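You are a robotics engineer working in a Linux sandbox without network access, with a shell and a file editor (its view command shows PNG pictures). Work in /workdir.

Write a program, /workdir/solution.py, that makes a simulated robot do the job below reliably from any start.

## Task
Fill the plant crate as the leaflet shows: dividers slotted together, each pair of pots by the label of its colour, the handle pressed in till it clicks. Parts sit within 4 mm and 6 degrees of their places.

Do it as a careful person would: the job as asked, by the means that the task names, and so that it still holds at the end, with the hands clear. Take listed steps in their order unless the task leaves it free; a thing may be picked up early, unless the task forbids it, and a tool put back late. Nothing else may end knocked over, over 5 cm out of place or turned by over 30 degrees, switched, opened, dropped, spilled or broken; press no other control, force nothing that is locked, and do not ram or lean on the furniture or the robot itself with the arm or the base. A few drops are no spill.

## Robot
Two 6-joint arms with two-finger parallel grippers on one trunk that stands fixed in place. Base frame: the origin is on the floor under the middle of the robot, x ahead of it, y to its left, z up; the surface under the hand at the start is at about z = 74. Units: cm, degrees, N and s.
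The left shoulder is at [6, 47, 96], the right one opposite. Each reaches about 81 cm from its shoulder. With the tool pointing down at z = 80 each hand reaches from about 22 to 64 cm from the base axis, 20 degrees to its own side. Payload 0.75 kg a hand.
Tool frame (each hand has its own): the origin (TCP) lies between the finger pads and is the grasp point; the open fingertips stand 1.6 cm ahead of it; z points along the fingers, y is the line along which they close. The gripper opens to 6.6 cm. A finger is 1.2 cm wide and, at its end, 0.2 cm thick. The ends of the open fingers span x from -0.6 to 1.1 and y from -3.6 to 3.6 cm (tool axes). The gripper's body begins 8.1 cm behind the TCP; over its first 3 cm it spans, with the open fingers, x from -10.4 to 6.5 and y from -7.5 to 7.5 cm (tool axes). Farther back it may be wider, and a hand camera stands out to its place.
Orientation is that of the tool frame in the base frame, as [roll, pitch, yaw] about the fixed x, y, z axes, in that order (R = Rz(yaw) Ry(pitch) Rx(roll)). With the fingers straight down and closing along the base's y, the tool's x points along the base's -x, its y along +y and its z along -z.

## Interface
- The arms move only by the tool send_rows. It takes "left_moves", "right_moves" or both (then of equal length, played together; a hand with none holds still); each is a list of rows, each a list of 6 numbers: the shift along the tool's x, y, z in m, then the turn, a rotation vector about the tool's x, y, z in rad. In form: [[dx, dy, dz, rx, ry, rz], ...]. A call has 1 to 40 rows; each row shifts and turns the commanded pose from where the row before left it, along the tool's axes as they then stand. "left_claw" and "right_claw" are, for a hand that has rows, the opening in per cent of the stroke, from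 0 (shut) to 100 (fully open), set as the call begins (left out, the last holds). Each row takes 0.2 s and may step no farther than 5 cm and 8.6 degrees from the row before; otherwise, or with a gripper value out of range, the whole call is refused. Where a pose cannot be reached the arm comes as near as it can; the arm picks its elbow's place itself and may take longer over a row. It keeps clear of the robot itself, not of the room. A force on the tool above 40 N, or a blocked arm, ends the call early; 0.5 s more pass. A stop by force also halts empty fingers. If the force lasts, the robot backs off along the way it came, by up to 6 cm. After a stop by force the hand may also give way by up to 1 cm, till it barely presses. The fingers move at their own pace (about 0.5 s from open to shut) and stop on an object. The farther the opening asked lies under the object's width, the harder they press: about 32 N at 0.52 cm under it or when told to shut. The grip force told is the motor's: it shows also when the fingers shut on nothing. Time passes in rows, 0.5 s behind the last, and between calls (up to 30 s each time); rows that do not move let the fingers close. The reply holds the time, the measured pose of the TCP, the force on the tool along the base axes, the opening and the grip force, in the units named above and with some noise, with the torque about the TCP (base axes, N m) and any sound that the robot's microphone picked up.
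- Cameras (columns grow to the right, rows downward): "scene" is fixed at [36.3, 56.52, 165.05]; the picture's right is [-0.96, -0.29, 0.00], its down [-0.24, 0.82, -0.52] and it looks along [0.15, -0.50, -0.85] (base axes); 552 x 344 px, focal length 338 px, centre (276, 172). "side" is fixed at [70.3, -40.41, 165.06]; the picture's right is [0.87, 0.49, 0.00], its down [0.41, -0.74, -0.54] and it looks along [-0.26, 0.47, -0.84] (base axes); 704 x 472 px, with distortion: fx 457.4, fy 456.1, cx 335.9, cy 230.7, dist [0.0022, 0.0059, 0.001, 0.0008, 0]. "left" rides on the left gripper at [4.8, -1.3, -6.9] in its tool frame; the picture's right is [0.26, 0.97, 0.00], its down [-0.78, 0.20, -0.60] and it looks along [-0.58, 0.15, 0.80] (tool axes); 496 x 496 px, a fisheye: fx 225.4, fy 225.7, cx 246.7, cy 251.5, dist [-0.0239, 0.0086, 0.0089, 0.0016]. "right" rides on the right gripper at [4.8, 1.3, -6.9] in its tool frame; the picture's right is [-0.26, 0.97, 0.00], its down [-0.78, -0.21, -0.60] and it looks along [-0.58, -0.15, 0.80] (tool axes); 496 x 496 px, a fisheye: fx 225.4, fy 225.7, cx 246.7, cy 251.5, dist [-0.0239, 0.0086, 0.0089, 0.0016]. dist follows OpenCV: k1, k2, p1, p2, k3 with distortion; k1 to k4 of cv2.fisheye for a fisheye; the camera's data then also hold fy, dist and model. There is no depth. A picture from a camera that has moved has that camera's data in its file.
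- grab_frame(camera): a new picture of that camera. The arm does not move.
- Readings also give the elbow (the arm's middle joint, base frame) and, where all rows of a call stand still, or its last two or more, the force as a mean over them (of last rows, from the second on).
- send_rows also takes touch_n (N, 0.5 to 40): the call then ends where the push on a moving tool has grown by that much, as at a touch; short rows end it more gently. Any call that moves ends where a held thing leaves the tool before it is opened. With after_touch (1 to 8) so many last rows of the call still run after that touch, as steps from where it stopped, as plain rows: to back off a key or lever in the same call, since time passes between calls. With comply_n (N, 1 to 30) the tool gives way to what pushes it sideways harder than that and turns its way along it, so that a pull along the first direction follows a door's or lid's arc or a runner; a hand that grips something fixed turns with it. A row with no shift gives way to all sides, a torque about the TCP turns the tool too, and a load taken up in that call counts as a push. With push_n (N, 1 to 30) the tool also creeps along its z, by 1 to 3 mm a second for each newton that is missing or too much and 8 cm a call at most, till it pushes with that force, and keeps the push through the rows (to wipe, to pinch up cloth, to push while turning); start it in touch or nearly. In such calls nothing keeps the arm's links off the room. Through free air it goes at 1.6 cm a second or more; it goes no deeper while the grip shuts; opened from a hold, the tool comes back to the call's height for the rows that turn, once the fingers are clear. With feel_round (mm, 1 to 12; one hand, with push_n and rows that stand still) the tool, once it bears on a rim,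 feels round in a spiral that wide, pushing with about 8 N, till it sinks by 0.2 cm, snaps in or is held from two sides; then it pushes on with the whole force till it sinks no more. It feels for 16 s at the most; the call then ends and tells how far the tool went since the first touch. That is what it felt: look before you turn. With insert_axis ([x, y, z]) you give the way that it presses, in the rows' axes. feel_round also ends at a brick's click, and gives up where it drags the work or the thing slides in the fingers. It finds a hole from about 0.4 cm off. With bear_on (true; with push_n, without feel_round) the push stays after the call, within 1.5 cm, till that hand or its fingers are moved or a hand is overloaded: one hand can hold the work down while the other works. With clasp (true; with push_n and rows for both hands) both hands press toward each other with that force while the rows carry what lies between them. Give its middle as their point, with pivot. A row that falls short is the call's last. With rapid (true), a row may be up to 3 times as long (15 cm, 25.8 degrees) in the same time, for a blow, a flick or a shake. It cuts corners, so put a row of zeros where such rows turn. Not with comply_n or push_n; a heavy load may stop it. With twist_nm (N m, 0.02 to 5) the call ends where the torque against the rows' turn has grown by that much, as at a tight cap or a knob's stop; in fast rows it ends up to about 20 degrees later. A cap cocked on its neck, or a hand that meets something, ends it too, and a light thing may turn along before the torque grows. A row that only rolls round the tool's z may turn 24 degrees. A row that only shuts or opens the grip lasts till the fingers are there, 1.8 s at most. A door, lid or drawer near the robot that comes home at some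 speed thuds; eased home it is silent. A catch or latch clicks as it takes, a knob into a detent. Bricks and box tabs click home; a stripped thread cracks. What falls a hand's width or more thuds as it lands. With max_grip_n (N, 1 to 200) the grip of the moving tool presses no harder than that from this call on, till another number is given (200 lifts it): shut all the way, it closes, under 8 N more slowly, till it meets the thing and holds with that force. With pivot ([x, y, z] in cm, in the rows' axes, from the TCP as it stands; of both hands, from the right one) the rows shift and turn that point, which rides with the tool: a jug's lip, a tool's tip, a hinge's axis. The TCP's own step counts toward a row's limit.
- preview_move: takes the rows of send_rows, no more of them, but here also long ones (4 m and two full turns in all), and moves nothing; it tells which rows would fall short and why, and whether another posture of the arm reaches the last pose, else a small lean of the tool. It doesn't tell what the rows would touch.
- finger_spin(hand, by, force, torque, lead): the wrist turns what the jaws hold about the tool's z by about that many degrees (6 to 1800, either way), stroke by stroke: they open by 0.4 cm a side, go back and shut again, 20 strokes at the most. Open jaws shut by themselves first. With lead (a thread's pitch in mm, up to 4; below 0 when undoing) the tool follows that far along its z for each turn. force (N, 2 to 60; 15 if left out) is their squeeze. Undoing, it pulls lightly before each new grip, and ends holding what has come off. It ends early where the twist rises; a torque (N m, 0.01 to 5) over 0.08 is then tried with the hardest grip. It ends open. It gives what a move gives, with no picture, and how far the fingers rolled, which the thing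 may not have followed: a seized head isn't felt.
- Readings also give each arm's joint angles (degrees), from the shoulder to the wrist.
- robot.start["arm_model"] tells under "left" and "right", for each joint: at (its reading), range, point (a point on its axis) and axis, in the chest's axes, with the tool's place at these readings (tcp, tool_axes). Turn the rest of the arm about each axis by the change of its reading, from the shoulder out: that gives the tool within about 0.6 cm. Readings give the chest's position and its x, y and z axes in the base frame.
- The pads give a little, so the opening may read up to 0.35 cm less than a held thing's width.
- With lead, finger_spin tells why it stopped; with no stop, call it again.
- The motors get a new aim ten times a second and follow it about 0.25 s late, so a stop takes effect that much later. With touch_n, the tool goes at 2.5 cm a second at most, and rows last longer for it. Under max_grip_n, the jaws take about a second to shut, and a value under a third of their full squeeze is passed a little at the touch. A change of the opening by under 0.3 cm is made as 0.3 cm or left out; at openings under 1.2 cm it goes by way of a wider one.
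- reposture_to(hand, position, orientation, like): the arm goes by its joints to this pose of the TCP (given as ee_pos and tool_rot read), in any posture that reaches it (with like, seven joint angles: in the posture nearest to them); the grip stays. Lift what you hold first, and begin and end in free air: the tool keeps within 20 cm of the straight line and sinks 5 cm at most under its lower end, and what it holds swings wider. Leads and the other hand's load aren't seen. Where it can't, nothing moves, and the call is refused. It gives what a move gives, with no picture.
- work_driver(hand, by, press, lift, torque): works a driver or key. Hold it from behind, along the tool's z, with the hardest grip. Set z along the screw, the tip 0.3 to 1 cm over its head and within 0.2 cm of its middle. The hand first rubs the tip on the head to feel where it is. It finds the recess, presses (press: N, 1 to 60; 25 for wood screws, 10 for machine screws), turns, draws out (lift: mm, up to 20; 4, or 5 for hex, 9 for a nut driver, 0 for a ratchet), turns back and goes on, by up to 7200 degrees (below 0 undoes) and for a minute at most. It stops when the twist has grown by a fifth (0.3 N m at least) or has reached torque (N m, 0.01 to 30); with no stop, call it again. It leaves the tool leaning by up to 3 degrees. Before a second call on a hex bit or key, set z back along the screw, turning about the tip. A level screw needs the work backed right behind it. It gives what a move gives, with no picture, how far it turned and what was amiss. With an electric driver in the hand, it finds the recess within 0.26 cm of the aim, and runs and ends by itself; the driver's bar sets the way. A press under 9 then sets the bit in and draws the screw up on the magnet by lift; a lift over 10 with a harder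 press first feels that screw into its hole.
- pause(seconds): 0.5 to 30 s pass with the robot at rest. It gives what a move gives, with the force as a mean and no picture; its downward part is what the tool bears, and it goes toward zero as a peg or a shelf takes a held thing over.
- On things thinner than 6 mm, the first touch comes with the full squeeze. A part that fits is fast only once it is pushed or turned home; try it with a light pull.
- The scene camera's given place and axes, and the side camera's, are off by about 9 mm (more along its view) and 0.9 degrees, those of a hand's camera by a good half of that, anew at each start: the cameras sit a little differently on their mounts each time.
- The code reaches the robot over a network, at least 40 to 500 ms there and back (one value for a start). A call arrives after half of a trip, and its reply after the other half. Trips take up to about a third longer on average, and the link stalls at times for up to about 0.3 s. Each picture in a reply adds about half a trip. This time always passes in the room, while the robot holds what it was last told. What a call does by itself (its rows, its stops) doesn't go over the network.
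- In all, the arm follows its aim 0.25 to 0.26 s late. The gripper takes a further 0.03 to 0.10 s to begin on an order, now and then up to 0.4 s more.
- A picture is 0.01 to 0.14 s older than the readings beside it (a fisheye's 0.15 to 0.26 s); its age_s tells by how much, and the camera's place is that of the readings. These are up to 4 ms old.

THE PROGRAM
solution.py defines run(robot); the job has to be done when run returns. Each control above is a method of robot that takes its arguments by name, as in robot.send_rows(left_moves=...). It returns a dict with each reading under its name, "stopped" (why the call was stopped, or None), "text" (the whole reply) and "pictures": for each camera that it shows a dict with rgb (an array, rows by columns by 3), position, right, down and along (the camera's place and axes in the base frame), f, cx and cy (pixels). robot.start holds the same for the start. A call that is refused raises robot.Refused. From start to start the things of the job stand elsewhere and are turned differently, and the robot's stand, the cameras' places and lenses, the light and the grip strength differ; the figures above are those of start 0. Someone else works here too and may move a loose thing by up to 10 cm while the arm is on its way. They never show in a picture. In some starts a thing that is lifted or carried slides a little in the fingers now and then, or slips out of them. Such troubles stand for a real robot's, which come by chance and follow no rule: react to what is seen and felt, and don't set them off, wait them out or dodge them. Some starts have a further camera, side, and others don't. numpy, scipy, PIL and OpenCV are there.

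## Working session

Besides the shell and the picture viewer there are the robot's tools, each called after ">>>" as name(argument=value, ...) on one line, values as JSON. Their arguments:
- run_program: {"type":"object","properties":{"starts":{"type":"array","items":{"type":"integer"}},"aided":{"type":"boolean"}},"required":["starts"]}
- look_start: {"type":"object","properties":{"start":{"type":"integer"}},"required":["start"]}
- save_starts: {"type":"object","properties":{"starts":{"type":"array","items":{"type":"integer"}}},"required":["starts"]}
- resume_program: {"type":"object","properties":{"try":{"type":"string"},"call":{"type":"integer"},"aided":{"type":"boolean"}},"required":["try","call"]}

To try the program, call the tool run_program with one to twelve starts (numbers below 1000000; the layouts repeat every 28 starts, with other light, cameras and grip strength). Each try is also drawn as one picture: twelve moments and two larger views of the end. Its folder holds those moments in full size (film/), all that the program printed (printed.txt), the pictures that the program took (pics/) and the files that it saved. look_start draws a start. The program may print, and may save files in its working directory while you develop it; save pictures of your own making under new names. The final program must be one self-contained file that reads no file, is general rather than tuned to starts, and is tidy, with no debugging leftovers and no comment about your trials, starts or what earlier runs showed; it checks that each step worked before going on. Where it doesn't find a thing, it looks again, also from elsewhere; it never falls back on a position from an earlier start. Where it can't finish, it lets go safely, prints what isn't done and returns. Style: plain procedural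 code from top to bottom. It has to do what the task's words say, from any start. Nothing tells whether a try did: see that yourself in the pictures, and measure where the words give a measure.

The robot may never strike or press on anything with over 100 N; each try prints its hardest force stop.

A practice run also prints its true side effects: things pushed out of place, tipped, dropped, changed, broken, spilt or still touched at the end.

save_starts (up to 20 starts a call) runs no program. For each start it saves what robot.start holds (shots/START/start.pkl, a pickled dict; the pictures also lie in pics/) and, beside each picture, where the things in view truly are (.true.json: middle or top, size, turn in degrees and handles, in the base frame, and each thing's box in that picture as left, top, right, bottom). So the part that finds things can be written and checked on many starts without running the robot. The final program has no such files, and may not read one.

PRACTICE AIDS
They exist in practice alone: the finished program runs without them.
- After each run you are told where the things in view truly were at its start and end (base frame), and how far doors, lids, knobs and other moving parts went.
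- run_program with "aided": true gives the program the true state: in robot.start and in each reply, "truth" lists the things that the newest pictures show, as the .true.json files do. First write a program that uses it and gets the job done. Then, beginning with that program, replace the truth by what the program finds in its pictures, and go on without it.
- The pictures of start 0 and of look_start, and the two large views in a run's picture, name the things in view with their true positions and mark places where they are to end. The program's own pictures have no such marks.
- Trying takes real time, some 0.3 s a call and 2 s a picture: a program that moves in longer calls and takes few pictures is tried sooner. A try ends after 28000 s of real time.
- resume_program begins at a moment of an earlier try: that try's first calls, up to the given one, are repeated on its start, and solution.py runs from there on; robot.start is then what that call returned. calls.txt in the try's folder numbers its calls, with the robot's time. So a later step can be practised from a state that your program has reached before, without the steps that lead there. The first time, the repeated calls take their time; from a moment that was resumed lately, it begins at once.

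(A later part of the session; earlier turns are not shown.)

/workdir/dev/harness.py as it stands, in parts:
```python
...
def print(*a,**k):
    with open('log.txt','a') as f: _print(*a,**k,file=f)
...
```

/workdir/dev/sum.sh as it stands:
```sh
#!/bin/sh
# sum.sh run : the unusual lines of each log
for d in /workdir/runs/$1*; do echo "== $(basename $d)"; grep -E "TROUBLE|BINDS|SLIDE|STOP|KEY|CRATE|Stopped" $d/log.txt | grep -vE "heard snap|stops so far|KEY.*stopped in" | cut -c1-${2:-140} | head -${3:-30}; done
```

>>> run_program(starts=[9,11,4,17,18,19,22,23,25,15], aided=true)

```text
start 9: the program ran to its end; ended at 585 s after 328 calls; force stops 0; side effects: none; picture: runs/035_start9/film.png
truly, at the start (base frame, cm): short divider middle [39.5, 23.3, 76.8], turned -90.0 degrees; short divider middle [43.5, 23.3, 76.8], turned -90.0 degrees; long divider middle [47.5, 23.3, 76.8], turned -90.0 degrees; potted purple pup middle [47.0, -43.0, 78.3], turned 73.0 degrees; potted purple pup middle [38.9, -46.8, 78.3], turned -147.0 degrees; purple label middle [31.5, 15.8, 79.8], turned -90.0 degrees; potted green pup middle [28.3, -41.4, 78.3], turned -117.0 degrees; potted green pup middle [56.2, -37.9, 78.3], turned -117.0 degrees; green label middle [31.5, 30.8, 79.8], turned -90.0 degrees; potted yellow pup middle [28.9, -32.2, 78.3], turned -80.0 degrees; potted yellow pup middle [33.7, 4.9, 78.3], turned -34.0 degrees; yellow label middle [31.5, 23.3, 79.8], turned -90.0 degrees; crate handle middle [55.3, 23.3, 82.4], turned -90.0 degrees; blue potting board middle [42.5, -5.2, 76.1], turned -90.0 degrees; plant crate middle [47.0, -5.2, 77.1], turned -90.0 degrees
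truly, at the end (base frame, cm): short divider middle [36.9, -2.0, 77.1], turned 0.0 degrees; short divider middle [36.9, 4.5, 77.1], turned 0.0 degrees; long divider middle [36.9, 1.2, 77.1], turned -90.0 degrees; potted purple pup middle [40.4, 8.0, 78.9], turned 126.0 degrees; potted purple pup middle [33.7, 8.0, 78.9], turned -68.0 degrees; purple label middle [43.9, 7.8, 80.1], turned -90.0 degrees; potted green pup middle [33.7, 1.3, 78.9], turned -71.0 degrees; potted green pup middle [40.4, 1.4, 78.9], turned -72.0 degrees; green label middle [43.8, 1.3, 80.1], turned -90.0 degrees; potted yellow pup middle [33.8, -5.1, 78.9], turned -57.0 degrees; potted yellow pup middle [40.3, -5.3, 78.9], turned -47.0 degrees; yellow label middle [43.8, -5.3, 80.1], turned -90.0 degrees; crate handle middle [36.9, 1.2, 83.6], turned -90.0 degrees; plant crate middle [36.9, 1.2, 77.1], turned -90.0 degrees; blue potting board middle [42.5, -5.2, 76.1], turned -90.0 degrees

start 11: the program ran to its end; ended at 573 s after 307 calls; force stops 0; side effects: none; picture: runs/035_start11/film.png
truly, at the start (base frame, cm): short divider middle [44.5, 23.3, 76.8], turned -90.0 degrees; short divider middle [48.5, 23.3, 76.8], turned -90.0 degrees; long divider middle [52.5, 23.3, 76.8], turned -90.0 degrees; potted purple pup middle [55.8, -40.9, 78.3], turned 98.0 degrees; potted purple pup middle [33.5, -34.1, 78.3], turned 124.0 degrees; purple label middle [36.5, 15.8, 79.8], turned -90.0 degrees; potted green pup middle [33.3, -5.5, 78.3], turned 134.0 degrees; potted green pup middle [62.3, -33.9, 78.3], turned 50.0 degrees; green label middle [36.5, 30.8, 79.8], turned -90.0 degrees; potted yellow pup middle [36.9, -17.7, 78.3], turned -46.0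 degrees; potted yellow pup middle [55.2, -23.2, 78.3], turned -108.0 degrees; yellow label middle [36.5, 23.3, 79.8], turned -90.0 degrees; crate handle middle [60.3, 23.3, 82.4], turned -90.0 degrees; blue potting board middle [47.5, -5.2, 76.1], turned -90.0 degrees; plant crate middle [52.0, -5.2, 77.1], turned -90.0 degrees
truly, at the end (base frame, cm): short divider middle [43.2, -1.5, 77.1], turned 12.0 degrees; short divider middle [41.8, 4.9, 77.1], turned 12.0 degrees; long divider middle [42.5, 1.7, 77.1], turned -78.0 degrees; potted purple pup middle [38.0, 7.5, 78.9], turned 155.0 degrees; potted purple pup middle [44.3, 9.0, 78.9], turned 108.0 degrees; purple label middle [47.9, 9.6, 80.1], turned -78.0 degrees; potted green pup middle [39.4, 1.1, 78.9], turned 135.0 degrees; potted green pup middle [45.8, 2.4, 78.9], turned 89.0 degrees; green label middle [49.3, 3.2, 80.1], turned -78.0 degrees; potted yellow pup middle [40.9, -5.4, 78.9], turned -40.0 degrees; potted yellow pup middle [47.3, -4.0, 78.9], turned -87.0 degrees; yellow label middle [50.7, -3.3, 80.1], turned -78.0 degrees; crate handle middle [42.5, 1.7, 83.6], turned -78.0 degrees; plant crate middle [42.5, 1.7, 77.1], turned -78.0 degrees; blue potting board middle [47.5, -5.2, 76.1], turned -90.0 degrees; crate leaflet middle [82.1, -3.4, 87.3], turned -79.0 degrees

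start 4: the program ran to its end; ended at 551 s after 348 calls; force stops 0; side effects: none; picture: runs/035_start4/film.png
truly, at the start (base frame, cm): short divider middle [49.5, 23.3, 76.8], turned -90.0 degrees; short divider middle [53.5, 23.3, 76.8], turned -90.0 degrees; long divider middle [57.5, 23.3, 76.8], turned -90.0 degrees; potted purple pup middle [66.6, -37.1, 78.3], turned 29.0 degrees; potted purple pup middle [52.2, -47.4, 78.3], turned 117.0 degrees; purple label middle [41.5, 15.8, 79.8], turned -90.0 degrees; potted green pup middle [45.2, -31.4, 78.3], turned 143.0 degrees; potted green pup middle [57.4, -39.9, 78.3], turned -84.0 degrees; green label middle [41.5, 30.8, 79.8], turned -90.0 degrees; potted yellow pup middle [43.0, -16.2, 78.3], turned -81.0 degrees; potted yellow pup middle [45.0, -44.7, 78.3], turned -83.0 degrees; yellow label middle [41.5, 23.3, 79.8], turned -90.0 degrees; crate handle middle [65.3, 23.3, 82.4], turned -90.0 degrees; blue potting board middle [52.5, -5.2, 76.1], turned -90.0 degrees; plant crate middle [57.0, -5.2, 77.1], turned -90.0 degrees
truly, at the end (base frame, cm): short divider middle [43.8, -3.7, 77.1], turned 8.0 degrees; short divider middle [42.8, 2.9, 77.1], turned 8.0 degrees; long divider middle [43.3, -0.4, 77.1], turned -82.0 degrees; potted purple pup middle [45.4, 6.8, 78.9], turned 74.0 degrees; potted purple pup middle [38.9, 5.7, 78.9], turned 175.0 degrees; purple label middle [49.1, 7.2, 80.1], turned -81.0 degrees; potted green pup middle [46.6, 0.1, 78.9], turned 171.0 degrees; potted green pup middle [40.1, -0.8, 78.9], turned -43.0 degrees; green label middle [50.1, 0.6, 80.1], turned -81.0 degrees; potted yellow pup middle [47.4, -6.3, 78.9], turned -75.0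 degrees; potted yellow pup middle [40.9, -7.3, 78.9], turned -37.0 degrees; yellow label middle [51.1, -5.9, 80.1], turned -82.0 degrees; crate handle middle [43.3, -0.4, 83.6], turned -81.0 degrees; plant crate middle [43.3, -0.4, 77.1], turned -81.0 degrees; blue potting board middle [52.5, -5.2, 76.1], turned -90.0 degrees

start 17: the program ran to its end; ended at 509 s after 334 calls; force stops 0; side effects: none; picture: runs/035_start17/film.png
truly, at the start (base frame, cm): short divider middle [44.5, 33.3, 76.8], turned -90.0 degrees; short divider middle [48.5, 33.3, 76.8], turned -90.0 degrees; long divider middle [52.5, 33.3, 76.8], turned -90.0 degrees; potted purple pup middle [56.6, -20.0, 78.3], turned 167.0 degrees; potted purple pup middle [43.7, -34.7, 78.3], turned 96.0 degrees; purple label middle [36.5, 25.8, 79.8], turned -90.0 degrees; potted green pup middle [44.1, -16.6, 78.3], turned 25.0 degrees; potted green pup middle [52.3, -30.6, 78.3], turned -104.0 degrees; green label middle [36.5, 40.8, 79.8], turned -90.0 degrees; potted yellow pup middle [32.5, -16.7, 78.3], turned -47.0 degrees; potted yellow pup middle [34.4, -31.8, 78.3], turned 101.0 degrees; yellow label middle [36.5, 33.3, 79.8], turned -90.0 degrees; crate handle middle [60.3, 33.3, 82.4], turned -90.0 degrees; blue potting board middle [47.5, 4.8, 76.1], turned -90.0 degrees; plant crate middle [52.0, 4.8, 77.1], turned -90.0 degrees
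truly, at the end (base frame, cm): short divider middle [39.3, -2.1, 77.1], turned 8.0 degrees; short divider middle [38.4, 4.4, 77.1], turned 8.0 degrees; long divider middle [38.9, 1.1, 77.1], turned -82.0 degrees; potted purple pup middle [41.3, 8.3, 78.9], turned -164.0 degrees; potted purple pup middle [34.8, 7.3, 78.9], turned 140.0 degrees; purple label middle [44.9, 8.7, 80.1], turned -82.0 degrees; potted green pup middle [42.2, 1.7, 78.9], turned 40.0 degrees; potted green pup middle [35.6, 0.8, 78.9], turned -65.0 degrees; green label middle [45.8, 2.0, 80.1], turned -83.0 degrees; potted yellow pup middle [43.1, -4.8, 78.9], turned -47.0 degrees; potted yellow pup middle [36.6, -5.7, 78.9], turned 127.0 degrees; yellow label middle [46.6, -4.5, 80.1], turned -83.0 degrees; crate handle middle [38.8, 1.1, 83.6], turned -82.0 degrees; plant crate middle [38.8, 1.1, 77.1], turned -82.0 degrees; blue potting board middle [47.5, 4.8, 76.1], turned -90.0 degrees

start 18: the program ran to its end; ended at 565 s after 348 calls; force stops 0; side effects: none; picture: runs/035_start18/film.png
truly, at the start (base frame, cm): short divider middle [44.5, 33.3, 76.8], turned -90.0 degrees; short divider middle [48.5, 33.3, 76.8], turned -90.0 degrees; long divider middle [52.5, 33.3, 76.8], turned -90.0 degrees; potted purple pup middle [59.6, -21.3, 78.3], turned 110.0 degrees; potted purple pup middle [41.7, -26.2, 78.3], turned -96.0 degrees; purple label middle [36.5, 25.8, 79.8], turned -90.0 degrees; potted green pup middle [42.0, -38.1, 78.3], turned -153.0 degrees; potted green pup middle [56.0, -30.8, 78.3], turned -117.0 degrees; green label middle [36.5, 40.8, 79.8], turned -90.0 degrees; potted yellow pup middle [31.6, -7.2, 78.3], turned 155.0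 degrees; potted yellow pup middle [33.8, 3.3, 78.3], turned -75.0 degrees; yellow label middle [36.5, 33.3, 79.8], turned -90.0 degrees; crate handle middle [60.3, 33.3, 82.4], turned -90.0 degrees; blue potting board middle [47.5, 4.8, 76.1], turned -90.0 degrees; plant crate middle [52.0, 4.8, 77.1], turned -90.0 degrees
truly, at the end (base frame, cm): short divider middle [39.1, -1.2, 77.1], turned 3.0 degrees; short divider middle [38.6, 5.4, 77.1], turned 4.0 degrees; long divider middle [38.8, 2.1, 77.1], turned -87.0 degrees; potted purple pup middle [35.2, 8.6, 78.9], turned 146.0 degrees; potted purple pup middle [41.8, 9.0, 78.9], turned -68.0 degrees; purple label middle [45.4, 9.1, 80.1], turned -87.0 degrees; potted green pup middle [42.2, 2.4, 78.9], turned -114.0 degrees; potted green pup middle [35.6, 1.8, 78.9], turned -77.0 degrees; green label middle [45.8, 2.5, 80.1], turned -87.0 degrees; potted yellow pup middle [42.6, -4.2, 78.9], turned 148.0 degrees; potted yellow pup middle [36.0, -4.6, 78.9], turned -82.0 degrees; yellow label middle [46.3, -4.1, 80.1], turned -87.0 degrees; crate handle middle [38.9, 2.1, 83.6], turned -87.0 degrees; plant crate middle [38.9, 2.1, 77.1], turned -87.0 degrees; blue potting board middle [47.5, 4.8, 76.1], turned -90.0 degrees

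start 19: the program ran to its end; ended at 508 s after 327 calls; force stops 0; side effects: none; picture: runs/035_start19/film.png
truly, at the start (base frame, cm): short divider middle [39.5, 23.3, 76.8], turned -90.0 degrees; short divider middle [43.5, 23.3, 76.8], turned -90.0 degrees; long divider middle [47.5, 23.3, 76.8], turned -90.0 degrees; potted purple pup middle [52.9, -35.4, 78.3], turned -95.0 degrees; potted purple pup middle [29.0, -39.4, 78.3], turned -154.0 degrees; purple label middle [31.5, 15.8, 79.8], turned -90.0 degrees; potted green pup middle [30.7, -26.8, 78.3], turned 116.0 degrees; potted green pup middle [53.1, -41.8, 78.3], turned -2.0 degrees; green label middle [31.5, 30.8, 79.8], turned -90.0 degrees; potted yellow pup middle [38.3, -41.3, 78.3], turned 4.0 degrees; potted yellow pup middle [47.2, -46.6, 78.3], turned 91.0 degrees; yellow label middle [31.5, 23.3, 79.8], turned -90.0 degrees; crate handle middle [55.3, 23.3, 82.4], turned -90.0 degrees; blue potting board middle [42.5, -5.2, 76.1], turned -90.0 degrees; plant crate middle [47.0, -5.2, 77.1], turned -90.0 degrees
truly, at the end (base frame, cm): short divider middle [37.0, -1.7, 77.1], turned 1.0 degrees; short divider middle [37.0, 4.9, 77.1], turned 1.0 degrees; long divider middle [36.9, 1.6, 77.1], turned -90.0 degrees; potted purple pup middle [33.7, 8.2, 78.9], turned -59.0 degrees; potted purple pup middle [40.2, 8.4, 78.9], turned 169.0 degrees; purple label middle [43.9, 8.1, 80.1], turned -90.0 degrees; potted green pup middle [40.3, 1.6, 78.9], turned 131.0 degrees; potted green pup middle [33.6, 1.6, 78.9], turned 52.0 degrees; green label middle [43.9, 1.6, 80.1], turned -90.0 degrees; potted yellow pup middle [40.5, -5.0, 78.9], turned 45.0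 degrees; potted yellow pup middle [33.7, -4.9, 78.9], turned 147.0 degrees; yellow label middle [44.0, -5.0, 80.1], turned -90.0 degrees; crate handle middle [37.0, 1.5, 83.6], turned -90.0 degrees; plant crate middle [37.0, 1.5, 77.1], turned -90.0 degrees; blue potting board middle [42.5, -5.2, 76.1], turned -90.0 degrees; crate leaflet middle [75.5, -3.1, 87.3], turned -87.0 degrees

start 22: the program ran to its end; ended at 477 s after 309 calls; force stops 0; side effects: none; picture: runs/035_start22/film.png
truly, at the start (base frame, cm): short divider middle [49.5, 33.3, 76.8], turned -90.0 degrees; short divider middle [53.5, 33.3, 76.8], turned -90.0 degrees; long divider middle [57.5, 33.3, 76.8], turned -90.0 degrees; potted purple pup middle [65.3, -20.6, 78.3], turned -167.0 degrees; potted purple pup middle [61.3, -35.6, 78.3], turned -92.0 degrees; purple label middle [41.5, 25.8, 79.8], turned -90.0 degrees; potted green pup middle [50.4, -14.7, 78.3], turned 134.0 degrees; potted green pup middle [64.9, -28.5, 78.3], turned 49.0 degrees; green label middle [41.5, 40.8, 79.8], turned -90.0 degrees; potted yellow pup middle [42.8, -30.9, 78.3], turned -170.0 degrees; potted yellow pup middle [38.2, -22.7, 78.3], turned -28.0 degrees; yellow label middle [41.5, 33.3, 79.8], turned -90.0 degrees; crate handle middle [65.3, 33.3, 82.4], turned -90.0 degrees; blue potting board middle [52.5, 4.8, 76.1], turned -90.0 degrees; plant crate middle [57.0, 4.8, 77.1], turned -90.0 degrees
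truly, at the end (base frame, cm): short divider middle [43.7, -0.5, 77.1], turned 12.0 degrees; short divider middle [42.4, 6.0, 77.1], turned 12.0 degrees; long divider middle [43.1, 2.7, 77.1], turned -78.0 degrees; potted purple pup middle [45.0, 10.0, 78.9], turned -136.0 degrees; potted purple pup middle [38.4, 8.6, 78.9], turned -43.0 degrees; purple label middle [48.5, 10.7, 80.1], turned -78.0 degrees; potted green pup middle [39.9, 2.2, 78.9], turned 154.0 degrees; potted green pup middle [46.3, 3.4, 78.9], turned 83.0 degrees; green label middle [49.8, 4.2, 80.1], turned -78.0 degrees; potted yellow pup middle [47.7, -2.9, 78.9], turned -147.0 degrees; potted yellow pup middle [41.2, -4.4, 78.9], turned -15.0 degrees; yellow label middle [51.2, -2.3, 80.1], turned -78.0 degrees; crate handle middle [43.0, 2.7, 83.6], turned -78.0 degrees; plant crate middle [43.0, 2.7, 77.1], turned -78.0 degrees; blue potting board middle [52.5, 4.8, 76.1], turned -90.0 degrees

start 23: the program ran to its end; ended at 668 s after 399 calls; force stops 0; side effects: none; picture: runs/035_start23/film.png
truly, at the start (base frame, cm): short divider middle [39.5, 28.3, 76.8], turned -90.0 degrees; short divider middle [43.5, 28.3, 76.8], turned -90.0 degrees; long divider middle [47.5, 28.3, 76.8], turned -90.0 degrees; potted purple pup middle [47.8, -31.4, 78.3], turned 114.0 degrees; potted purple pup middle [34.5, -29.4, 78.3], turned -85.0 degrees; purple label middle [31.5, 20.8, 79.8], turned -90.0 degrees; potted green pup middle [29.0, -19.5, 78.3], turned -117.0 degrees; potted green pup middle [56.5, -33.3, 78.3], turned 122.0 degrees; green label middle [31.5, 35.8, 79.8], turned -90.0 degrees; potted yellow pup middle [30.9, -9.2, 78.3], turned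 121.0 degrees; potted yellow pup middle [26.9, -37.8, 78.3], turned 94.0 degrees; yellow label middle [31.5, 28.3, 79.8], turned -90.0 degrees; crate handle middle [55.3, 28.3, 82.4], turned -90.0 degrees; blue potting board middle [42.5, -0.2, 76.1], turned -90.0 degrees; plant crate middle [47.0, -0.2, 77.1], turned -90.0 degrees
truly, at the end (base frame, cm): short divider middle [37.6, -1.1, 77.1], turned 0.0 degrees; short divider middle [37.6, 5.5, 77.1], turned 0.0 degrees; long divider middle [37.6, 2.1, 77.1], turned -90.0 degrees; potted purple pup middle [34.3, 8.8, 78.9], turned 173.0 degrees; potted purple pup middle [41.1, 8.9, 78.9], turned -59.0 degrees; purple label middle [44.5, 8.8, 80.1], turned -90.0 degrees; potted green pup middle [41.0, 2.3, 78.9], turned -114.0 degrees; potted green pup middle [34.4, 2.3, 78.9], turned 168.0 degrees; green label middle [44.5, 2.2, 80.1], turned -90.0 degrees; potted yellow pup middle [40.9, -4.4, 78.9], turned 116.0 degrees; potted yellow pup middle [34.3, -4.3, 78.9], turned 124.0 degrees; yellow label middle [44.5, -4.4, 80.1], turned -90.0 degrees; crate handle middle [37.6, 2.2, 83.6], turned -90.0 degrees; plant crate middle [37.6, 2.2, 77.1], turned -90.0 degrees; blue potting board middle [42.5, -0.2, 76.1], turned -90.0 degrees; crate leaflet middle [78.4, 3.5, 87.3], turned -105.0 degrees

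start 25: the program ran to its end; ended at 502 s after 325 calls; force stops 0; side effects: none; picture: runs/035_start25/film.png
truly, at the start (base frame, cm): short divider middle [44.5, 23.3, 76.8], turned -90.0 degrees; short divider middle [48.5, 23.3, 76.8], turned -90.0 degrees; long divider middle [52.5, 23.3, 76.8], turned -90.0 degrees; potted purple pup middle [56.7, -34.6, 78.3], turned 13.0 degrees; potted purple pup middle [40.3, -47.9, 78.3], turned -75.0 degrees; purple label middle [36.5, 15.8, 79.8], turned -90.0 degrees; potted green pup middle [31.8, -40.8, 78.3], turned -40.0 degrees; potted green pup middle [59.8, -43.1, 78.3], turned 123.0 degrees; green label middle [36.5, 30.8, 79.8], turned -90.0 degrees; potted yellow pup middle [46.8, -46.8, 78.3], turned 174.0 degrees; potted yellow pup middle [55.5, -23.9, 78.3], turned 51.0 degrees; yellow label middle [36.5, 23.3, 79.8], turned -90.0 degrees; crate handle middle [60.3, 23.3, 82.4], turned -90.0 degrees; blue potting board middle [47.5, -5.2, 76.1], turned -90.0 degrees; plant crate middle [52.0, -5.2, 77.1], turned -90.0 degrees
truly, at the end (base frame, cm): short divider middle [42.9, -1.3, 77.1], turned 12.0 degrees; short divider middle [41.6, 5.2, 77.1], turned 12.0 degrees; long divider middle [42.2, 1.9, 77.1], turned -78.0 degrees; potted purple pup middle [37.6, 7.8, 78.9], turned 59.0 degrees; potted purple pup middle [44.0, 9.3, 78.9], turned -20.0 degrees; purple label middle [47.6, 9.9, 80.1], turned -79.0 degrees; potted green pup middle [39.0, 1.5, 78.9], turned 2.0 degrees; potted green pup middle [45.5, 2.8, 78.9], turned 170.0 degrees; green label middle [49.0, 3.4, 80.1], turned -78.0 degrees; potted yellow pup middle [40.4, -5.0, 78.9], turned -135.0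 degrees; potted yellow pup middle [47.0, -3.8, 78.9], turned 73.0 degrees; yellow label middle [50.4, -3.1, 80.1], turned -78.0 degrees; crate handle middle [42.2, 2.0, 83.6], turned -78.0 degrees; plant crate middle [42.2, 2.0, 77.1], turned -78.0 degrees; blue potting board middle [47.5, -5.2, 76.1], turned -90.0 degrees

start 15: the program ran to its end; ended at 815 s after 505 calls; force stops 0; side effects: none; picture: runs/035_start15/film.png
truly, at the start (base frame, cm): short divider middle [39.5, 33.3, 76.8], turned -90.0 degrees; short divider middle [43.5, 33.3, 76.8], turned -90.0 degrees; long divider middle [47.5, 33.3, 76.8], turned -90.0 degrees; potted purple pup middle [48.3, -22.6, 78.3], turned 158.0 degrees; potted purple pup middle [29.2, -15.9, 78.3], turned -162.0 degrees; purple label middle [31.5, 25.8, 79.8], turned -90.0 degrees; potted green pup middle [35.8, -37.5, 78.3], turned 48.0 degrees; potted green pup middle [49.0, -30.8, 78.3], turned -52.0 degrees; green label middle [31.5, 40.8, 79.8], turned -90.0 degrees; potted yellow pup middle [28.5, -23.6, 78.3], turned -69.0 degrees; potted yellow pup middle [51.9, -14.1, 78.3], turned -153.0 degrees; yellow label middle [31.5, 33.3, 79.8], turned -90.0 degrees; crate handle middle [55.3, 33.3, 82.4], turned -90.0 degrees; blue potting board middle [42.5, 4.8, 76.1], turned -90.0 degrees; plant crate middle [47.0, 4.8, 77.1], turned -90.0 degrees
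truly, at the end (base frame, cm): short divider middle [37.9, -0.3, 77.1], turned 1.0 degrees; short divider middle [37.9, 6.2, 77.1], turned 1.0 degrees; long divider middle [37.9, 2.9, 77.1], turned -89.0 degrees; potted purple pup middle [34.7, 9.6, 78.9], turned -165.0 degrees; potted purple pup middle [41.3, 9.6, 78.9], turned -141.0 degrees; purple label middle [44.7, 9.7, 80.1], turned -89.0 degrees; potted green pup middle [34.4, 3.0, 78.9], turned 90.0 degrees; potted green pup middle [41.3, 3.1, 78.9], turned -12.0 degrees; green label middle [44.8, 3.0, 80.1], turned -90.0 degrees; potted yellow pup middle [41.2, -3.6, 78.9], turned -65.0 degrees; potted yellow pup middle [34.7, -3.5, 78.9], turned -132.0 degrees; yellow label middle [44.9, -3.6, 80.1], turned -89.0 degrees; crate handle middle [37.9, 3.0, 83.6], turned -89.0 degrees; plant crate middle [37.9, 3.0, 77.1], turned -89.0 degrees; blue potting board middle [42.5, 4.8, 76.1], turned -90.0 degrees; crate leaflet middle [77.9, 4.6, 87.3], turned -109.0 degrees
```

```bash
cd /workdir; ls runs/035_start9 | grep -v look_; dev/sum.sh 035 150 30
```

```text
calls.txt
film
film.png
log.txt
pics
printed.txt
solution.py
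== 035_start11
   SLIDE label 3 [-0.09  0.54  2.68] [-0.04  0.36 -0.05]
   SLIDE label 1 [ 0.11 -0.33  4.13] [-0.05 -0.16 -0.05]
== 035_start15
   SLIDE long divider [-0.19 -1.38 -1.28] [-0.01 -3.7  -0.04]
TROUBLE 118 a pot stands off the middle of its cell
TROUBLE 164 a pot stands off the middle of its cell
TROUBLE 405 the label 1 doesn't go in
== 035_start17
TROUBLE 136 a pot stands off the middle of its cell
   SLIDE handle [-0.03 -0.17 -0.58] [3.65 1.25 0.31]
== 035_start18
   SLIDE handle [-0.02 -0.05 -0.38] [3.04 1.14 0.22]
   SLIDE handle [ 0.44 -0.22 -1.08] [ 3.39 -1.27  0.35]
== 035_start19
   SLIDE first short divider [-0.25  0.79  0.17] [-0.21  2.5   0.01]
   SLIDE second short divider [-0.33  1.55  1.94] [-0.17  4.    0.14]
TROUBLE 113 a pot stands off the middle of its cell
TROUBLE 143 a pot stands off the middle of its cell
   SLIDE label 1 [-0.22  0.33  6.19] [-0.05  0.37  0.11]
== 035_start22
== 035_start23
TROUBLE 15 the pot 2 is not where it was
TROUBLE 138 a pot stands off the middle of its cell
   SLIDE label 2 [-0.14  0.16  3.29] [-0.    1.22  0.07]
== 035_start25
   SLIDE long divider [-0.24  1.37 -0.29] [0.31 4.63 0.49]
== 035_start4
   SLIDE first short divider [-0.02  0.65  1.3 ] [-0.    3.28  0.13]
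   SLIDE second short divider [-0.03 -0.52  2.42] [0.03 3.46 0.14]
   SLIDE handle [ 0.4   0.28 -0.99] [0.29 2.93 0.05]
   SLIDE handle [ 0.64 -1.33 -1.  ] [4.18 0.6  0.27]
   SLIDE handle [ 3.72 -0.01 -6.25] [ 2.46 -0.29 -0.16]
   SLIDE handle [-1.71 -2.01  4.37] [-0.14 -0.86  1.  ]
== 035_start9
   SLIDE first short divider [-0.05  0.9   0.08] [-0.2   2.96  0.03]
TROUBLE 137 a pot stands off the middle of its cell
TROUBLE 166 a pot stands off the middle of its cell
```

```bash
cd /workdir; for d in runs/035*; do echo "$(basename $d): $(grep -c snap $d/log.txt) $(grep -E '^pots' $d/log.txt | tail -1) $(grep -E 'handle pressed' $d/log.txt | tail -1 | cut -c1-80) presses $(grep -c '   press' $d/log.txt) entered $(grep -c entered $d/log.txt) lowered $(grep -c lowered $d/log.txt)"; done
```

```text
035_start11: 2 pots [np.float64(1.5), np.float64(0.9), np.float64(1.0), np.float64(1.0), np.float64(2.0), np.float64(2.1)] handle pressed [ 1.02  0.16  0.31  0.02 -0.52 -0.09] snap presses 2 entered 7 lowered 6
035_start15: 1 pots [np.float64(2.0), np.float64(2.6), np.float64(2.0), np.float64(2.0), np.float64(0.4), np.float64(2.0)]  presses 0 entered 18 lowered 41
035_start17: 2 pots [np.float64(2.4), np.float64(0.9), np.float64(1.1), np.float64(0.4), np.float64(1.8), np.float64(1.2)] handle pressed [ 0.52  0.25  0.01  0.03 -0.31  0.15] snap presses 1 entered 9 lowered 7
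035_start18: 1 pots [np.float64(0.7), np.float64(1.4), np.float64(1.3), np.float64(1.1), np.float64(0.8), np.float64(0.6)]  presses 0 entered 11 lowered 7
035_start19: 2 pots [np.float64(1.6), np.float64(1.1), np.float64(0.8), np.float64(0.8), np.float64(2.1), np.float64(1.7)] handle pressed [ 0.89 -0.23 -0.03 -0.27 -0.34  0.31] snap presses 2 entered 7 lowered 6
035_start22: 2 pots [np.float64(1.3), np.float64(1.1), np.float64(0.6), np.float64(1.4), np.float64(1.2), np.float64(0.2)] handle pressed [ 0.7  -0.41 -0.33 -0.27 -0.39  0.19] snap presses 2 entered 7 lowered 7
035_start23: 2 pots [np.float64(2.1), np.float64(0.5), np.float64(1.7), np.float64(1.1), np.float64(0.1), np.float64(1.4)] handle pressed [ 0.82 -0.62  0.14 -0.25 -0.44  0.05] snap presses 2 entered 10 lowered 21
035_start25: 2 pots [np.float64(2.2), np.float64(0.7), np.float64(2.2), np.float64(1.5), np.float64(1.7), np.float64(1.8)] handle pressed [ 0.54 -0.03  0.01 -0.13 -0.15  0.16] snap presses 2 entered 8 lowered 11
035_start4: 2 pots [np.float64(2.1), np.float64(1.3), np.float64(1.3), np.float64(1.1), np.float64(1.1), np.float64(1.7)] handle pressed [ 1.13  0.06 -0.01  0.   -0.57 -0.08] snap presses 2 entered 10 lowered 6
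035_start9: 2 pots [np.float64(1.8), np.float64(1.4), np.float64(2.5), np.float64(0.7), np.float64(0.5), np.float64(2.5)] handle pressed [ 0.64 -0.05  0.52 -0.14 -0.2   0.09] snap presses 1 entered 7 lowered 6
```

```bash
cd /workdir; for s in 9 15 19 17; do echo == $s; grep -E "pot over|pot . seated|TROUBLE" runs/035_start$s/log.txt | cut -c1-70 | head -24; done
```

```text
== 9
   pot over [1.47 0.45 3.93]
pot 2 seated [ 1.24  1.37  0.   -0.   -0.02  0.15]
   pot over [ 0.74 -0.41  5.56]
pot 1 seated [ 1.85  2.2   0.06 -0.03 -0.01  0.15]
TROUBLE 137 a pot stands off the middle of its cell
   pot over [ 0.11 -0.25  2.43]
pot 1 seated [ 0.48  1.49  0.04 -0.03  0.03  0.15]
   pot over [ 0.39 -0.46  2.72]
pot 5 seated [ 2.44  1.83  0.13 -0.07  0.05  0.06]
TROUBLE 166 a pot stands off the middle of its cell
   pot over [ 0.57 -0.24  4.47]
pot 5 seated [ 1.77  1.76  0.11 -0.08  0.01  0.01]
   pot over [-1.01  0.25  3.38]
pot 6 seated [ 0.85  0.55  0.14  0.01 -0.02  0.05]
   pot over [0.32 0.15 2.87]
pot 3 seated [ 0.45  0.04  0.07 -0.05  0.01  0.11]
   pot over [-0.61  0.46  3.65]
pot 4 seated [ 1.3   1.88  0.1  -0.06  0.05 -0.02]
== 15
   pot over [ 0.45 -0.25  4.17]
pot 2 seated [ 2.79  2.04  0.04 -0.05 -0.02 -0.05]
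TROUBLE 118 a pot stands off the middle of its cell
   pot over [ 1.24 -0.73  4.32]
pot 2 seated [ 2.09  0.06  0.01 -0.03 -0.01 -0.01]
   pot over [-1.35  0.77  2.63]
pot 1 seated [ 2.31  1.21  0.08 -0.03  0.02 -0.04]
   pot over [ 0.18 -1.61  2.39]
pot 3 seated [ 0.18 -2.85  0.12 -0.09  0.04 -0.06]
TROUBLE 164 a pot stands off the middle of its cell
   pot over [-0.58 -1.68  4.12]
pot 3 seated [ 1.82  0.57  0.1  -0.03 -0.01 -0.15]
   pot over [ 0.46 -1.7   3.78]
pot 5 seated [-1.49  1.03  0.14 -0.05  0.03  0.1 ]
   pot over [-1.04 -0.69  4.05]
pot 6 seated [-0.49 -0.04  0.08 -0.05 -0.   -0.17]
   pot over [ 0.47 -0.81  4.97]
pot 4 seated [ 1.05  1.82  0.09 -0.03  0.02 -0.2 ]
TROUBLE 405 the label 1 doesn't go in
== 19
   pot over [-2.25  0.01  2.53]
   pot over [-1.17  0.03  2.21]
pot 6 seated [ 1.9   2.1   0.05 -0.04 -0.02  0.05]
TROUBLE 113 a pot stands off the middle of its cell
   pot over [-0.79  0.54  3.84]
pot 6 seated [-0.08  1.98  0.15 -0.05 -0.02 -0.11]
   pot over [-1.61  1.04  2.89]
   pot over [-1.63  0.5   3.77]
pot 5 seated [ 1.23  2.46  0.07 -0.05 -0.01 -0.18]
TROUBLE 143 a pot stands off the middle of its cell
   pot over [-1.75  0.78  2.9 ]
   pot over [-0.1  -0.15  3.01]
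pot 5 seated [ 0.12  1.25  0.03 -0.07 -0.01 -0.13]
   pot over [ 0.4  -0.59  3.08]
pot 3 seated [ 0.6   0.47  0.05 -0.05 -0.04  0.05]
   pot over [0.37 0.55 2.36]
pot 1 seated [-0.38  0.67  0.06 -0.05  0.   -0.13]
   pot over [0.11 0.81 3.67]
pot 2 seated [ 2.    0.38  0.06 -0.08 -0.03  0.04]
   pot over [-1.61  1.43  3.68]
   pot over [-1.42  0.76  3.9 ]
pot 4 seated [-0.15  1.62  0.06 -0.06 -0.04 -0.18]
== 17
   pot over [-0.43  0.43  2.16]
pot 5 seated [ 1.42  1.91  0.11 -0.05  0.02  0.09]
   pot over [-0.11  0.25  3.73]
pot 2 seated [ 0.57  0.71  0.11 -0.05  0.1   0.13]
   pot over [ 0.06 -0.08  3.72]
pot 3 seated [ 1.85  3.04  0.09 -0.02  0.09  0.12]
TROUBLE 136 a pot stands off the middle of its cell
   pot over [ 1.87 -1.07  3.96]
   pot over [0.35 0.66 3.66]
pot 3 seated [ 0.58  0.84  0.1  -0.04  0.09  0.16]
   pot over [-0.83 -0.97  3.33]
pot 1 seated [-0.08  0.47  0.11 -0.04  0.11  0.15]
   pot over [0.32 0.65 4.2 ]
pot 4 seated [ 1.12  1.22  0.07 -0.06  0.06 -0.18]
   pot over [-0.47 -1.64  4.79]
pot 6 seated [ 1.03  0.51  0.06 -0.03  0.1  -0.02]
```

```bash
cd /workdir; for s in 15 23 25; do echo == $s; sed -n '/STEP 12/,/STEP 15/p' runs/035_start$s/log.txt | grep -vE "look|checkpoint [0-9]+$" | cut -c1-60 | paste - - - | column -t -s$'\t' | cut -c1-170; done
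```

```text
== 15
== 23
== 25bash: column: command not found
bash: column: command not found
bash: column: command not found
```

```bash
cd /workdir; for s in 15 23 25; do echo == $s; sed -n '/STEP 12/,/STEP 15/p' runs/035_start$s/log.txt | grep -vE "look|^checkpoint" | cut -c1-60 | tr -s ' ' | paste -sd'|' | fold -w 200; done
```

```text
== 15
STEP 12 centring the pots checkpoint 221| grasp miss [-1.96 -0.45 -0.61 0.12 -0. -0.06]| gap 0.21| hover [ 2.18 -0.47 3.96]| entered [-1.79 1.42 -9.55]| lowered [-0.08 -0.28 1.95]| lowered [ 0.7 -1.25
 1.86]| lowered [-0.33 1.58 1.82]| lowered [-0.3 0.72 1.72]| hover [ 2.68 -0.4 5.37]| entered [-1.47 1.49 -7.61]| lowered [ 0.44 -0.69 1.71]| lowered [ 0.03 -0.76 2.79]| lowered [ 0.4 -0.58 2.28]| low
ered [-0.77 1.2 1.78]| hover [ 3.23 -0.12 6.2 ]| entered [-1.4 1.08 -8.25]| lowered [ 0.81 -0.77 1.61]|label 2 seated [ 0.52 -0.79 1.96 -0.73 -0.47 0.24]|STEP 13 yellow label checkpoint 285| grasp mis
s [ 0.11 -0.01 -0.17 0.16 0.12 0.29]| gap 0.21| hover [ 3.21 -1.07 5.42]| entered [-1.67 0.34 -9.95]| lowered [-0.1 -1.09 1.37]|label 3 seated [ 0.09 -1.33 -0.15 -0.66 0.02 -0.11]|STEP 14 green label 
checkpoint 308| grasp miss [ 0.56 -1.33 0.32 -0.21 0.01 -0.25]| gap 0.21| hover [ 2.52 -1.69 7.98]| entered [-1.24 0.34 -8.69]| lowered [ 0.34 -1.02 3.89]| lowered [ 0.8 -1.7 2.84]| lowered [-0.05 -0.
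36 2.6 ]| lowered [ 0.43 -1.41 2.68]| hover [2.71 0.83 5.42]| entered [ -1.32 1.55 -11.14]| lowered [ 0.44 -1.5 2.49]| lowered [ 0.11 -0.46 2.54]| lowered [-0.5 -0.63 2.34]| lowered [ 0.07 -0.78 2.5 ]
| hover [3.14 1.56 6.76]| entered [-1.46 0.42 -6.73]| lowered [ 0.78 -2.42 2.78]| lowered [ 0.07 -0.04 2.52]| lowered [-0.37 -0.37 2.14]| lowered [-0.65 0.33 1.92]| hover [3.4 0.93 6.43]| entered [ -1
.65 1.07 -11.15]| lowered [ 0.39 -1.68 2.52]| lowered [ 0.34 -0.72 2.49]| lowered [ 0.01 -0.9 2. ]| lowered [ 0.19 -0.61 2.29]| hover [1.13 3.49 4.55]| entered [ 4.08 -3.08 2.15]|TROUBLE 405 the label
 1 doesn't go in| hover [ 2.67 -2.6 5.41]| entered [2.43 1.58 1.38]| hover [ 4.59 -1.1 5.27]| entered [ -1.44 1.11 -11.05]| lowered [-0.23 -0.6 2.31]| lowered [-0.34 -0.57 2.06]| lowered [ 0.32 -0.05 
2.24]| lowered [-0.77 0.56 1.82]| hover [ 1.86 -0.05 5.7 ]| entered [ -1.35 1.35 -10.25]| lowered [ 0.37 -1.34 2.68]| lowered [ 0.21 -0.58 2.18]| lowered [ 0.16 -0.87 2.1 ]| lowered [ 0.4 -0.9 2.14]| 
hover [2.16 1.96 5.32]| entered [-1.69 0.51 -8.77]| lowered [-0.15 -2.03 2.61]| lowered [ 0.23 -0.71 2. ]| lowered [ 0.29 -0.9 2.04]| lowered [-1.11 0.67 1.56]|label 1 seated [-0.66 0.69 -0.88 0.65 0.
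31 0.34]|STEP 15 purple label checkpoint 477
== 23
STEP 12 centring the pots checkpoint 224| grasp miss [-0.12 0.35 -0.1 0.13 -0.3 0.08]| gap 0.2| SLIDE label 2 [-0.14 0.16 3.29] [-0. 1.22 0.07]| hover [ 1.84 -0.18 5.1 ]| entered [ -1.46 1. -10.19]| l
owered [ 0.52 -0.56 1.66]|label 2 seated [ 0.31 -0.7 2.09 -0.9 -0.3 -0.01]|STEP 13 yellow label checkpoint 248| grasp miss [-0.54 -0.64 -0.41 0.11 0.32 0.26]| gap 0.2| hover [ 2.06 -0.55 4.71]| entere
d [ -1.35 0.54 -10.43]| lowered [-0.04 -0.19 0.97]|label 3 seated [-0.04 -0.44 -0.06 -0.26 0.17 -0.03]|STEP 14 green label checkpoint 271| grasp miss [-0.43 -0.78 1.45 0.12 -0.11 0.05]| gap 0.2| hover
 [ 2.85 -0.15 6.18]| entered [-1.21 -0.15 -7.41]| lowered [ 0.43 -1.56 2.75]| lowered [ 0.47 -1.38 2.1 ]| lowered [-0.65 -1.12 2.4 ]| lowered [ 0.38 -1.19 2.21]| hover [3.42 2.99 4.79]| entered [-1.02
 0.38 -8.94]| lowered [-0.35 -1.1 1.76]| lowered [ 0.38 -1.18 2.16]| lowered [ 0.04 -1.79 2.24]| lowered [-0.69 -0.95 2.03]| hover [3.15 2.05 4.54]| entered [-0.98 0.14 -9.52]| lowered [ 0.2 -2.08 2.4
 ]| lowered [ 0.45 -1.13 1.77]| lowered [-0.04 -1.17 1.94]| lowered [-0.4 -1.04 2.02]| hover [3.73 1.15 4.95]| entered [-1.17 -0.05 -7.18]| lowered [ 0.11 -1.79 2.17]| lowered [ 0.02 -1.3 2. ]| lowere
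d [-0.8 -0.54 1.92]| lowered [-0.61 -0.55 1.49]|label 1 seated [-0.53 -0.6 -0.74 -0.28 0.19 -0.26]|STEP 15 purple label checkpoint 363
== 25
STEP 12 centring the pots checkpoint 190| grasp miss [ 1.55 -0.42 0.98 -0.27 -0.4 -0.15]| gap 0.18| hover [1.07 1.47 4.6 ]| entered [-1.28 0.34 -5.29]| lowered [ 0.73 -1.27 0.16]|label 2 seated [ 0.42
 -1.49 0.23 -0.24 -0.07 -0.01]|STEP 13 yellow label checkpoint 216| grasp miss [ 1.56 -0.68 -0.86 -0.01 -0.11 -0.19]| gap 0.21| hover [3.87 0.14 6.56]| entered [-1.5 -0.59 -9.92]| lowered [-0.9 -1.05 
1.66]|label 3 seated [-0.13 -1.07 0.15 -0.73 0.96 -0.03]|STEP 14 green label checkpoint 240| grasp miss [ 0.2 -0.28 -0.85 0.17 -0.03 -0.3 ]| gap 0.21| hover [ 3.81 -0.75 7.41]| entered [-1.41 0.44 -7.
72]| lowered [-0.94 0.51 2.34]| lowered [0.67 0.18 2.22]| lowered [ 0.03 -0.16 1.81]| lowered [0.24 0.12 2.12]| hover [3.72 0.43 6.89]| entered [-1.36 0.41 -9.54]| lowered [-0.77 0.47 1.65]|label 1 se
ated [-0.4 0.38 -0.12 -0.28 0.38 -0.08]|STEP 15 purple label checkpoint 286
```

```bash
cd /workdir; ls runs/035_start9/pics | tail -6; ls runs/035_start9/film; cat runs/035_start9/printed.txt | head; python3 - <<'E'
import glob,numpy as np
rows=[]
for f in sorted(glob.glob('/workdir/runs/03[125]*/log.txt')):
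    last=None
    for l in open(f):
        if 'pot over' in l: last=np.array(l[l.index('[')+1:l.index(']')].split(),float)
        elif l.startswith('pot') and 'seated' in l and last is not None:
            v=np.array(l[l.index('[')+1:l.index(']')].split(),float); rows.append(np.r_[last,v[:2],f.split('/')[3][:3]=='035'])
r=np.array(rows); r=r[np.abs(r[:,0])<5]
for m in (0,1):
    q=r[r[:,5]==m]; print(len(q),'over',q[:,:3].mean(0).round(2),q[:,:3].std(0).round(2),'seated',q[:,3:5].mean(0).round(2),q[:,3:5].std(0).round(2),'diff',(q[:,3:5]-q[:,:2]).mean(0).round(2),(q[:,3:5]-q[:,:2]).std(0).round(2))
E
```

```text
362_right.json
362_right.png
368_left.json
368_left.png
369_right.json
369_right.png
00_0s.png
01_25s.png
02_49s.png
03_82s.png
04_116s.png
05_152s.png
06_193s.png
07_241s.png
08_304s.png
09_382s.png
10_476s.png
11_585s.png
72 over [-0.05 -0.04  3.9 ] [0.83 0.72 1.48] seated [0.75 0.76] [0.83 0.93] diff [0.8 0.8] [1.1  1.17]
68 over [-0.05 -0.06  3.68] [0.78 0.77 0.96] seated [0.75 0.92] [0.95 0.91] diff [0.79 0.98] [1.27 1.03]
```

```bash
cd /workdir; sed -n '/STEP 15/,$p' runs/035_start4/log.txt | cut -c1-150 | tr -s ' '; sed -n '/STEP 15/,$p' runs/035_start18/log.txt | grep -v look | cut -c1-100 | tr -s ' '; sed -n '8,34p' runs/035_start23/log.txt | cut -c1-100
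```

```text
STEP 15 purple label checkpoint 266
 look 268 l:board 154/168 l:handl 132/176
 grasp miss [-0.28 0.36 -0.59 0.01 -0.19 0. ]
 gap 1.63
 look 271 l:board 39/41 l:handl 57/85
 look 276 l:board 106/145 l:crate 121/121 l:handl 64/89 r:board 152/201 r:crate 118/131 r:handl 134/141
checkpoint 276
 look 282 l:board 104/135 l:crate 103/116 l:handl 65/92 r:board 152/202 r:crate 115/128 r:handl 125/141
 hover [-1.26 2.36 1.99 0.36 2.38 -0.82]
 look 286 l:board 102/134 l:crate 109/118 l:handl 63/89 r:board 153/203 r:crate 114/128 r:handl 129/142
 hover [-1.19 1.16 4.9 -0.64 1.16 4.47]
 SLIDE handle [ 0.4 0.28 -0.99] [0.29 2.93 0.05]
 look 289 l:board 93/118 l:crate 80/98 l:handl 57/78 r:board 153/201 r:crate 111/125 r:handl 114/130
 entered [-3.04 0.65 0.35 0.77 0.85 -8.87]
 look 296 l:board 91/118 l:crate 92/103 l:handl 53/78 r:board 155/201 r:crate 115/129 r:handl 130/141
 hover [-0.45 2.22 3.55 0.59 2.22 3.18]
 look 299 l:board 97/120 l:crate 95/104 l:handl 51/78 r:board 152/198 r:crate 117/130 r:handl 134/141
 hover [0.29 2.18 4.74 0.15 2.19 3.3 ]
 look 304 l:board 90/117 l:crate 92/105 l:handl 48/78 r:board 150/194 r:crate 117/130 r:handl 132/141
 hover [-0.95 1.24 4.55 -1.01 1.24 3.26]
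 SLIDE handle [ 0.64 -1.33 -1. ] [4.18 0.6 0.27]
 look 307 l:board 88/111 l:crate 85/85 l:handl 40/78 r:board 149/196 r:crate 114/128 r:handl 129/141
 entered [-2.21 2. 0.33 -2.65 2. 0.14]
 look 312 l:board 84/112 l:crate 89/91 l:handl 46/76 r:board 157/202 r:crate 116/130 r:handl 126/141
 hover [-1.87 -0.07 5.46 -1.79 -0.07 5.27]
 SLIDE handle [ 3.72 -0.01 -6.25] [ 2.46 -0.29 -0.16]
 look 315 l:board 79/97 l:crate 70/71 l:handl 35/67 r:board 153/200 r:crate 113/128 r:handl 130/138
 entered [-3.52 1.1 0.39 -2.43 1.1 -0.02]
 look 322 l:board 73/94 l:crate 72/74 l:handl 37/67 r:board 156/201 r:crate 116/130 r:handl 129/140
 hover [-1.23 1.36 4.61 -0.72 1.36 4.45]
 look 325 l:board 77/90 l:crate 61/61 l:handl 33/66 r:board 155/200 r:crate 111/127 r:handl 115/127
 entered [ 0.82 1.1 -11.45 1.41 1.1 -11.18]
 SLIDE handle [-1.71 -2.01 4.37] [-0.14 -0.86 1. ]
 look 328 l:board 67/94 l:crate 41/53 l:handl 8/68 r:board 150/198 r:crate 111/126 r:handl 107/122
 look 332 l:board 127/157 l:crate 141/162 l:handl 131/164 r:board 154/206 r:crate 112/126 r:handl 137/154
handle seated [ 1.72 -0.1 1.18 -0.21 -0.85 -0.46]
STEP 16 handle checkpoint 332
 look 335 l:board 25/29 l:crate 164/165 l:handl 84/112 r:board 156/206 r:crate 111/125 r:handl 146/157
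 press 12 [-1.3 1.7 -1.3 0.2 0.02 -0.4 ] [3.9, -3.5, 12.4] 1.15
 KEY 342 heard snap
 press 18 [-1. 2.4 -2.1 0.31 -0.07 -0.48] [9.4, -11.6, 21.6] 1.22
 look 346 l:board 39/45 l:crate 183/185 l:handl 89/127 r:board 149/203 r:crate 110/125 r:handl 138/155
handle pressed [ 1.13 0.06 -0.01 0. -0.57 -0.08] snap
STEP 17 pressing the handle home checkpoint 346
STEP 15 purple label checkpoint 291
 grasp miss [-1.8 0.07 -1.61 0.19 0.34 -0.12]
 gap 1.61
checkpoint 302
 hover [ 2.27 -0.4 4.09 2.15 -0.4 4.42]
 hover [-0.62 -1.09 5.79 -1.33 -1.09 5.61]
 SLIDE handle [-0.02 -0.05 -0.38] [3.04 1.14 0.22]
 entered [-0.86 -1.75 0.48 -2.29 -1.75 -0.33]
 hover [-0.4 0.3 3.99 0.03 0.3 2.98]
 SLIDE handle [ 0.44 -0.22 -1.08] [ 3.39 -1.27 0.35]
 entered [ 0.08 0.51 -7.02 -0.91 0.59 -0.66]
 hover [-0.01 -0.02 5.77 0.13 -0.02 6.53]
 entered [-0.69 -0.41 -1.18 -1.11 -0.4 0.76]
 hover [-0.54 0.37 4.21 -0.96 0.37 4. ]
 entered [ 0.32 0.73 -7.25 1.74 0.74 -9.06]
 KEY 340 heard snap
handle seated [ 0.85 0.23 -0.01 -0.04 -0.45 -0.09]
STEP 16 handle checkpoint 346
STEP 17 pressing the handle home checkpoint 346
STEP 0 finding the kit checkpoint 10
  pot? [  5. -31.] 0.67 0.92 [  5.33 -31.24   2.21] 1.0
  pot? [-12.  -9.] 0.67 0.85 [-11.56  -9.06   2.24] 1.0
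  pot? [ -8. -30.] 0.65 1.0 [ -7.92 -29.26   2.21] 1.0
  pot? [-13. -20.] 0.62 0.84 [-13.43 -19.35   2.21] 1.0
  pot? [ 12. -32.] 0.59 0.81 [ 14.07 -33.18   2.2 ] 1.0
  pot? [ 26. -10.] 0.23 0.51 [30.88 -9.64  0.84] 0.18
pot 1 [  5.33 -31.24   0.01] 1.0 [71.  0.  0.]
pot 2 [-11.56  -9.06   0.04] 1.0 [ 0.  0. 94.]
pot 3 [ -7.92 -29.26   0.01] 1.0 [76.  0.  0.]
pot 4 [-13.43 -19.35   0.01] 1.0 [ 0. 92.  0.]
pot 5 [ 14.07 -33.18   0.  ] 1.0 [ 0. 84.  0.]
  look 13 r:board 103/112 r:crate 208/267
  pot? [-16. -38.] 0.7 0.95 [-15.69 -37.55   2.22] 1.0
pot 6 [-15.69 -37.55   0.02] 1.0 [ 0.  0. 93.]
STEP 1 finding the pots checkpoint 13
  look 15 r:board 139/189 r:crate 174/213 r:pot 0/73
TROUBLE 15 the pot 2 is not where it was
checkpoint 15
  look 17 r:board 171/216 r:crate 237/308
  pot? [-8. -3.] 0.72 0.95 [-8.54 -3.85  2.19] 1.0
pot 2 [-8.54 -3.85 -0.01] 1.0 [ 0.  1. 81.]
  look 19 r:board 145/186 r:crate 256/299 r:pot 71/73
   grasp miss [ 0.34  0.11  0.99  0.14 -0.14 -0.14]
   gap 4.41
  look 22 r:board 98/126 r:crate 208/233 r:pot 52/66
  look 24 r:board 21/21 r:crate 109/145 r:pot 55/66
```

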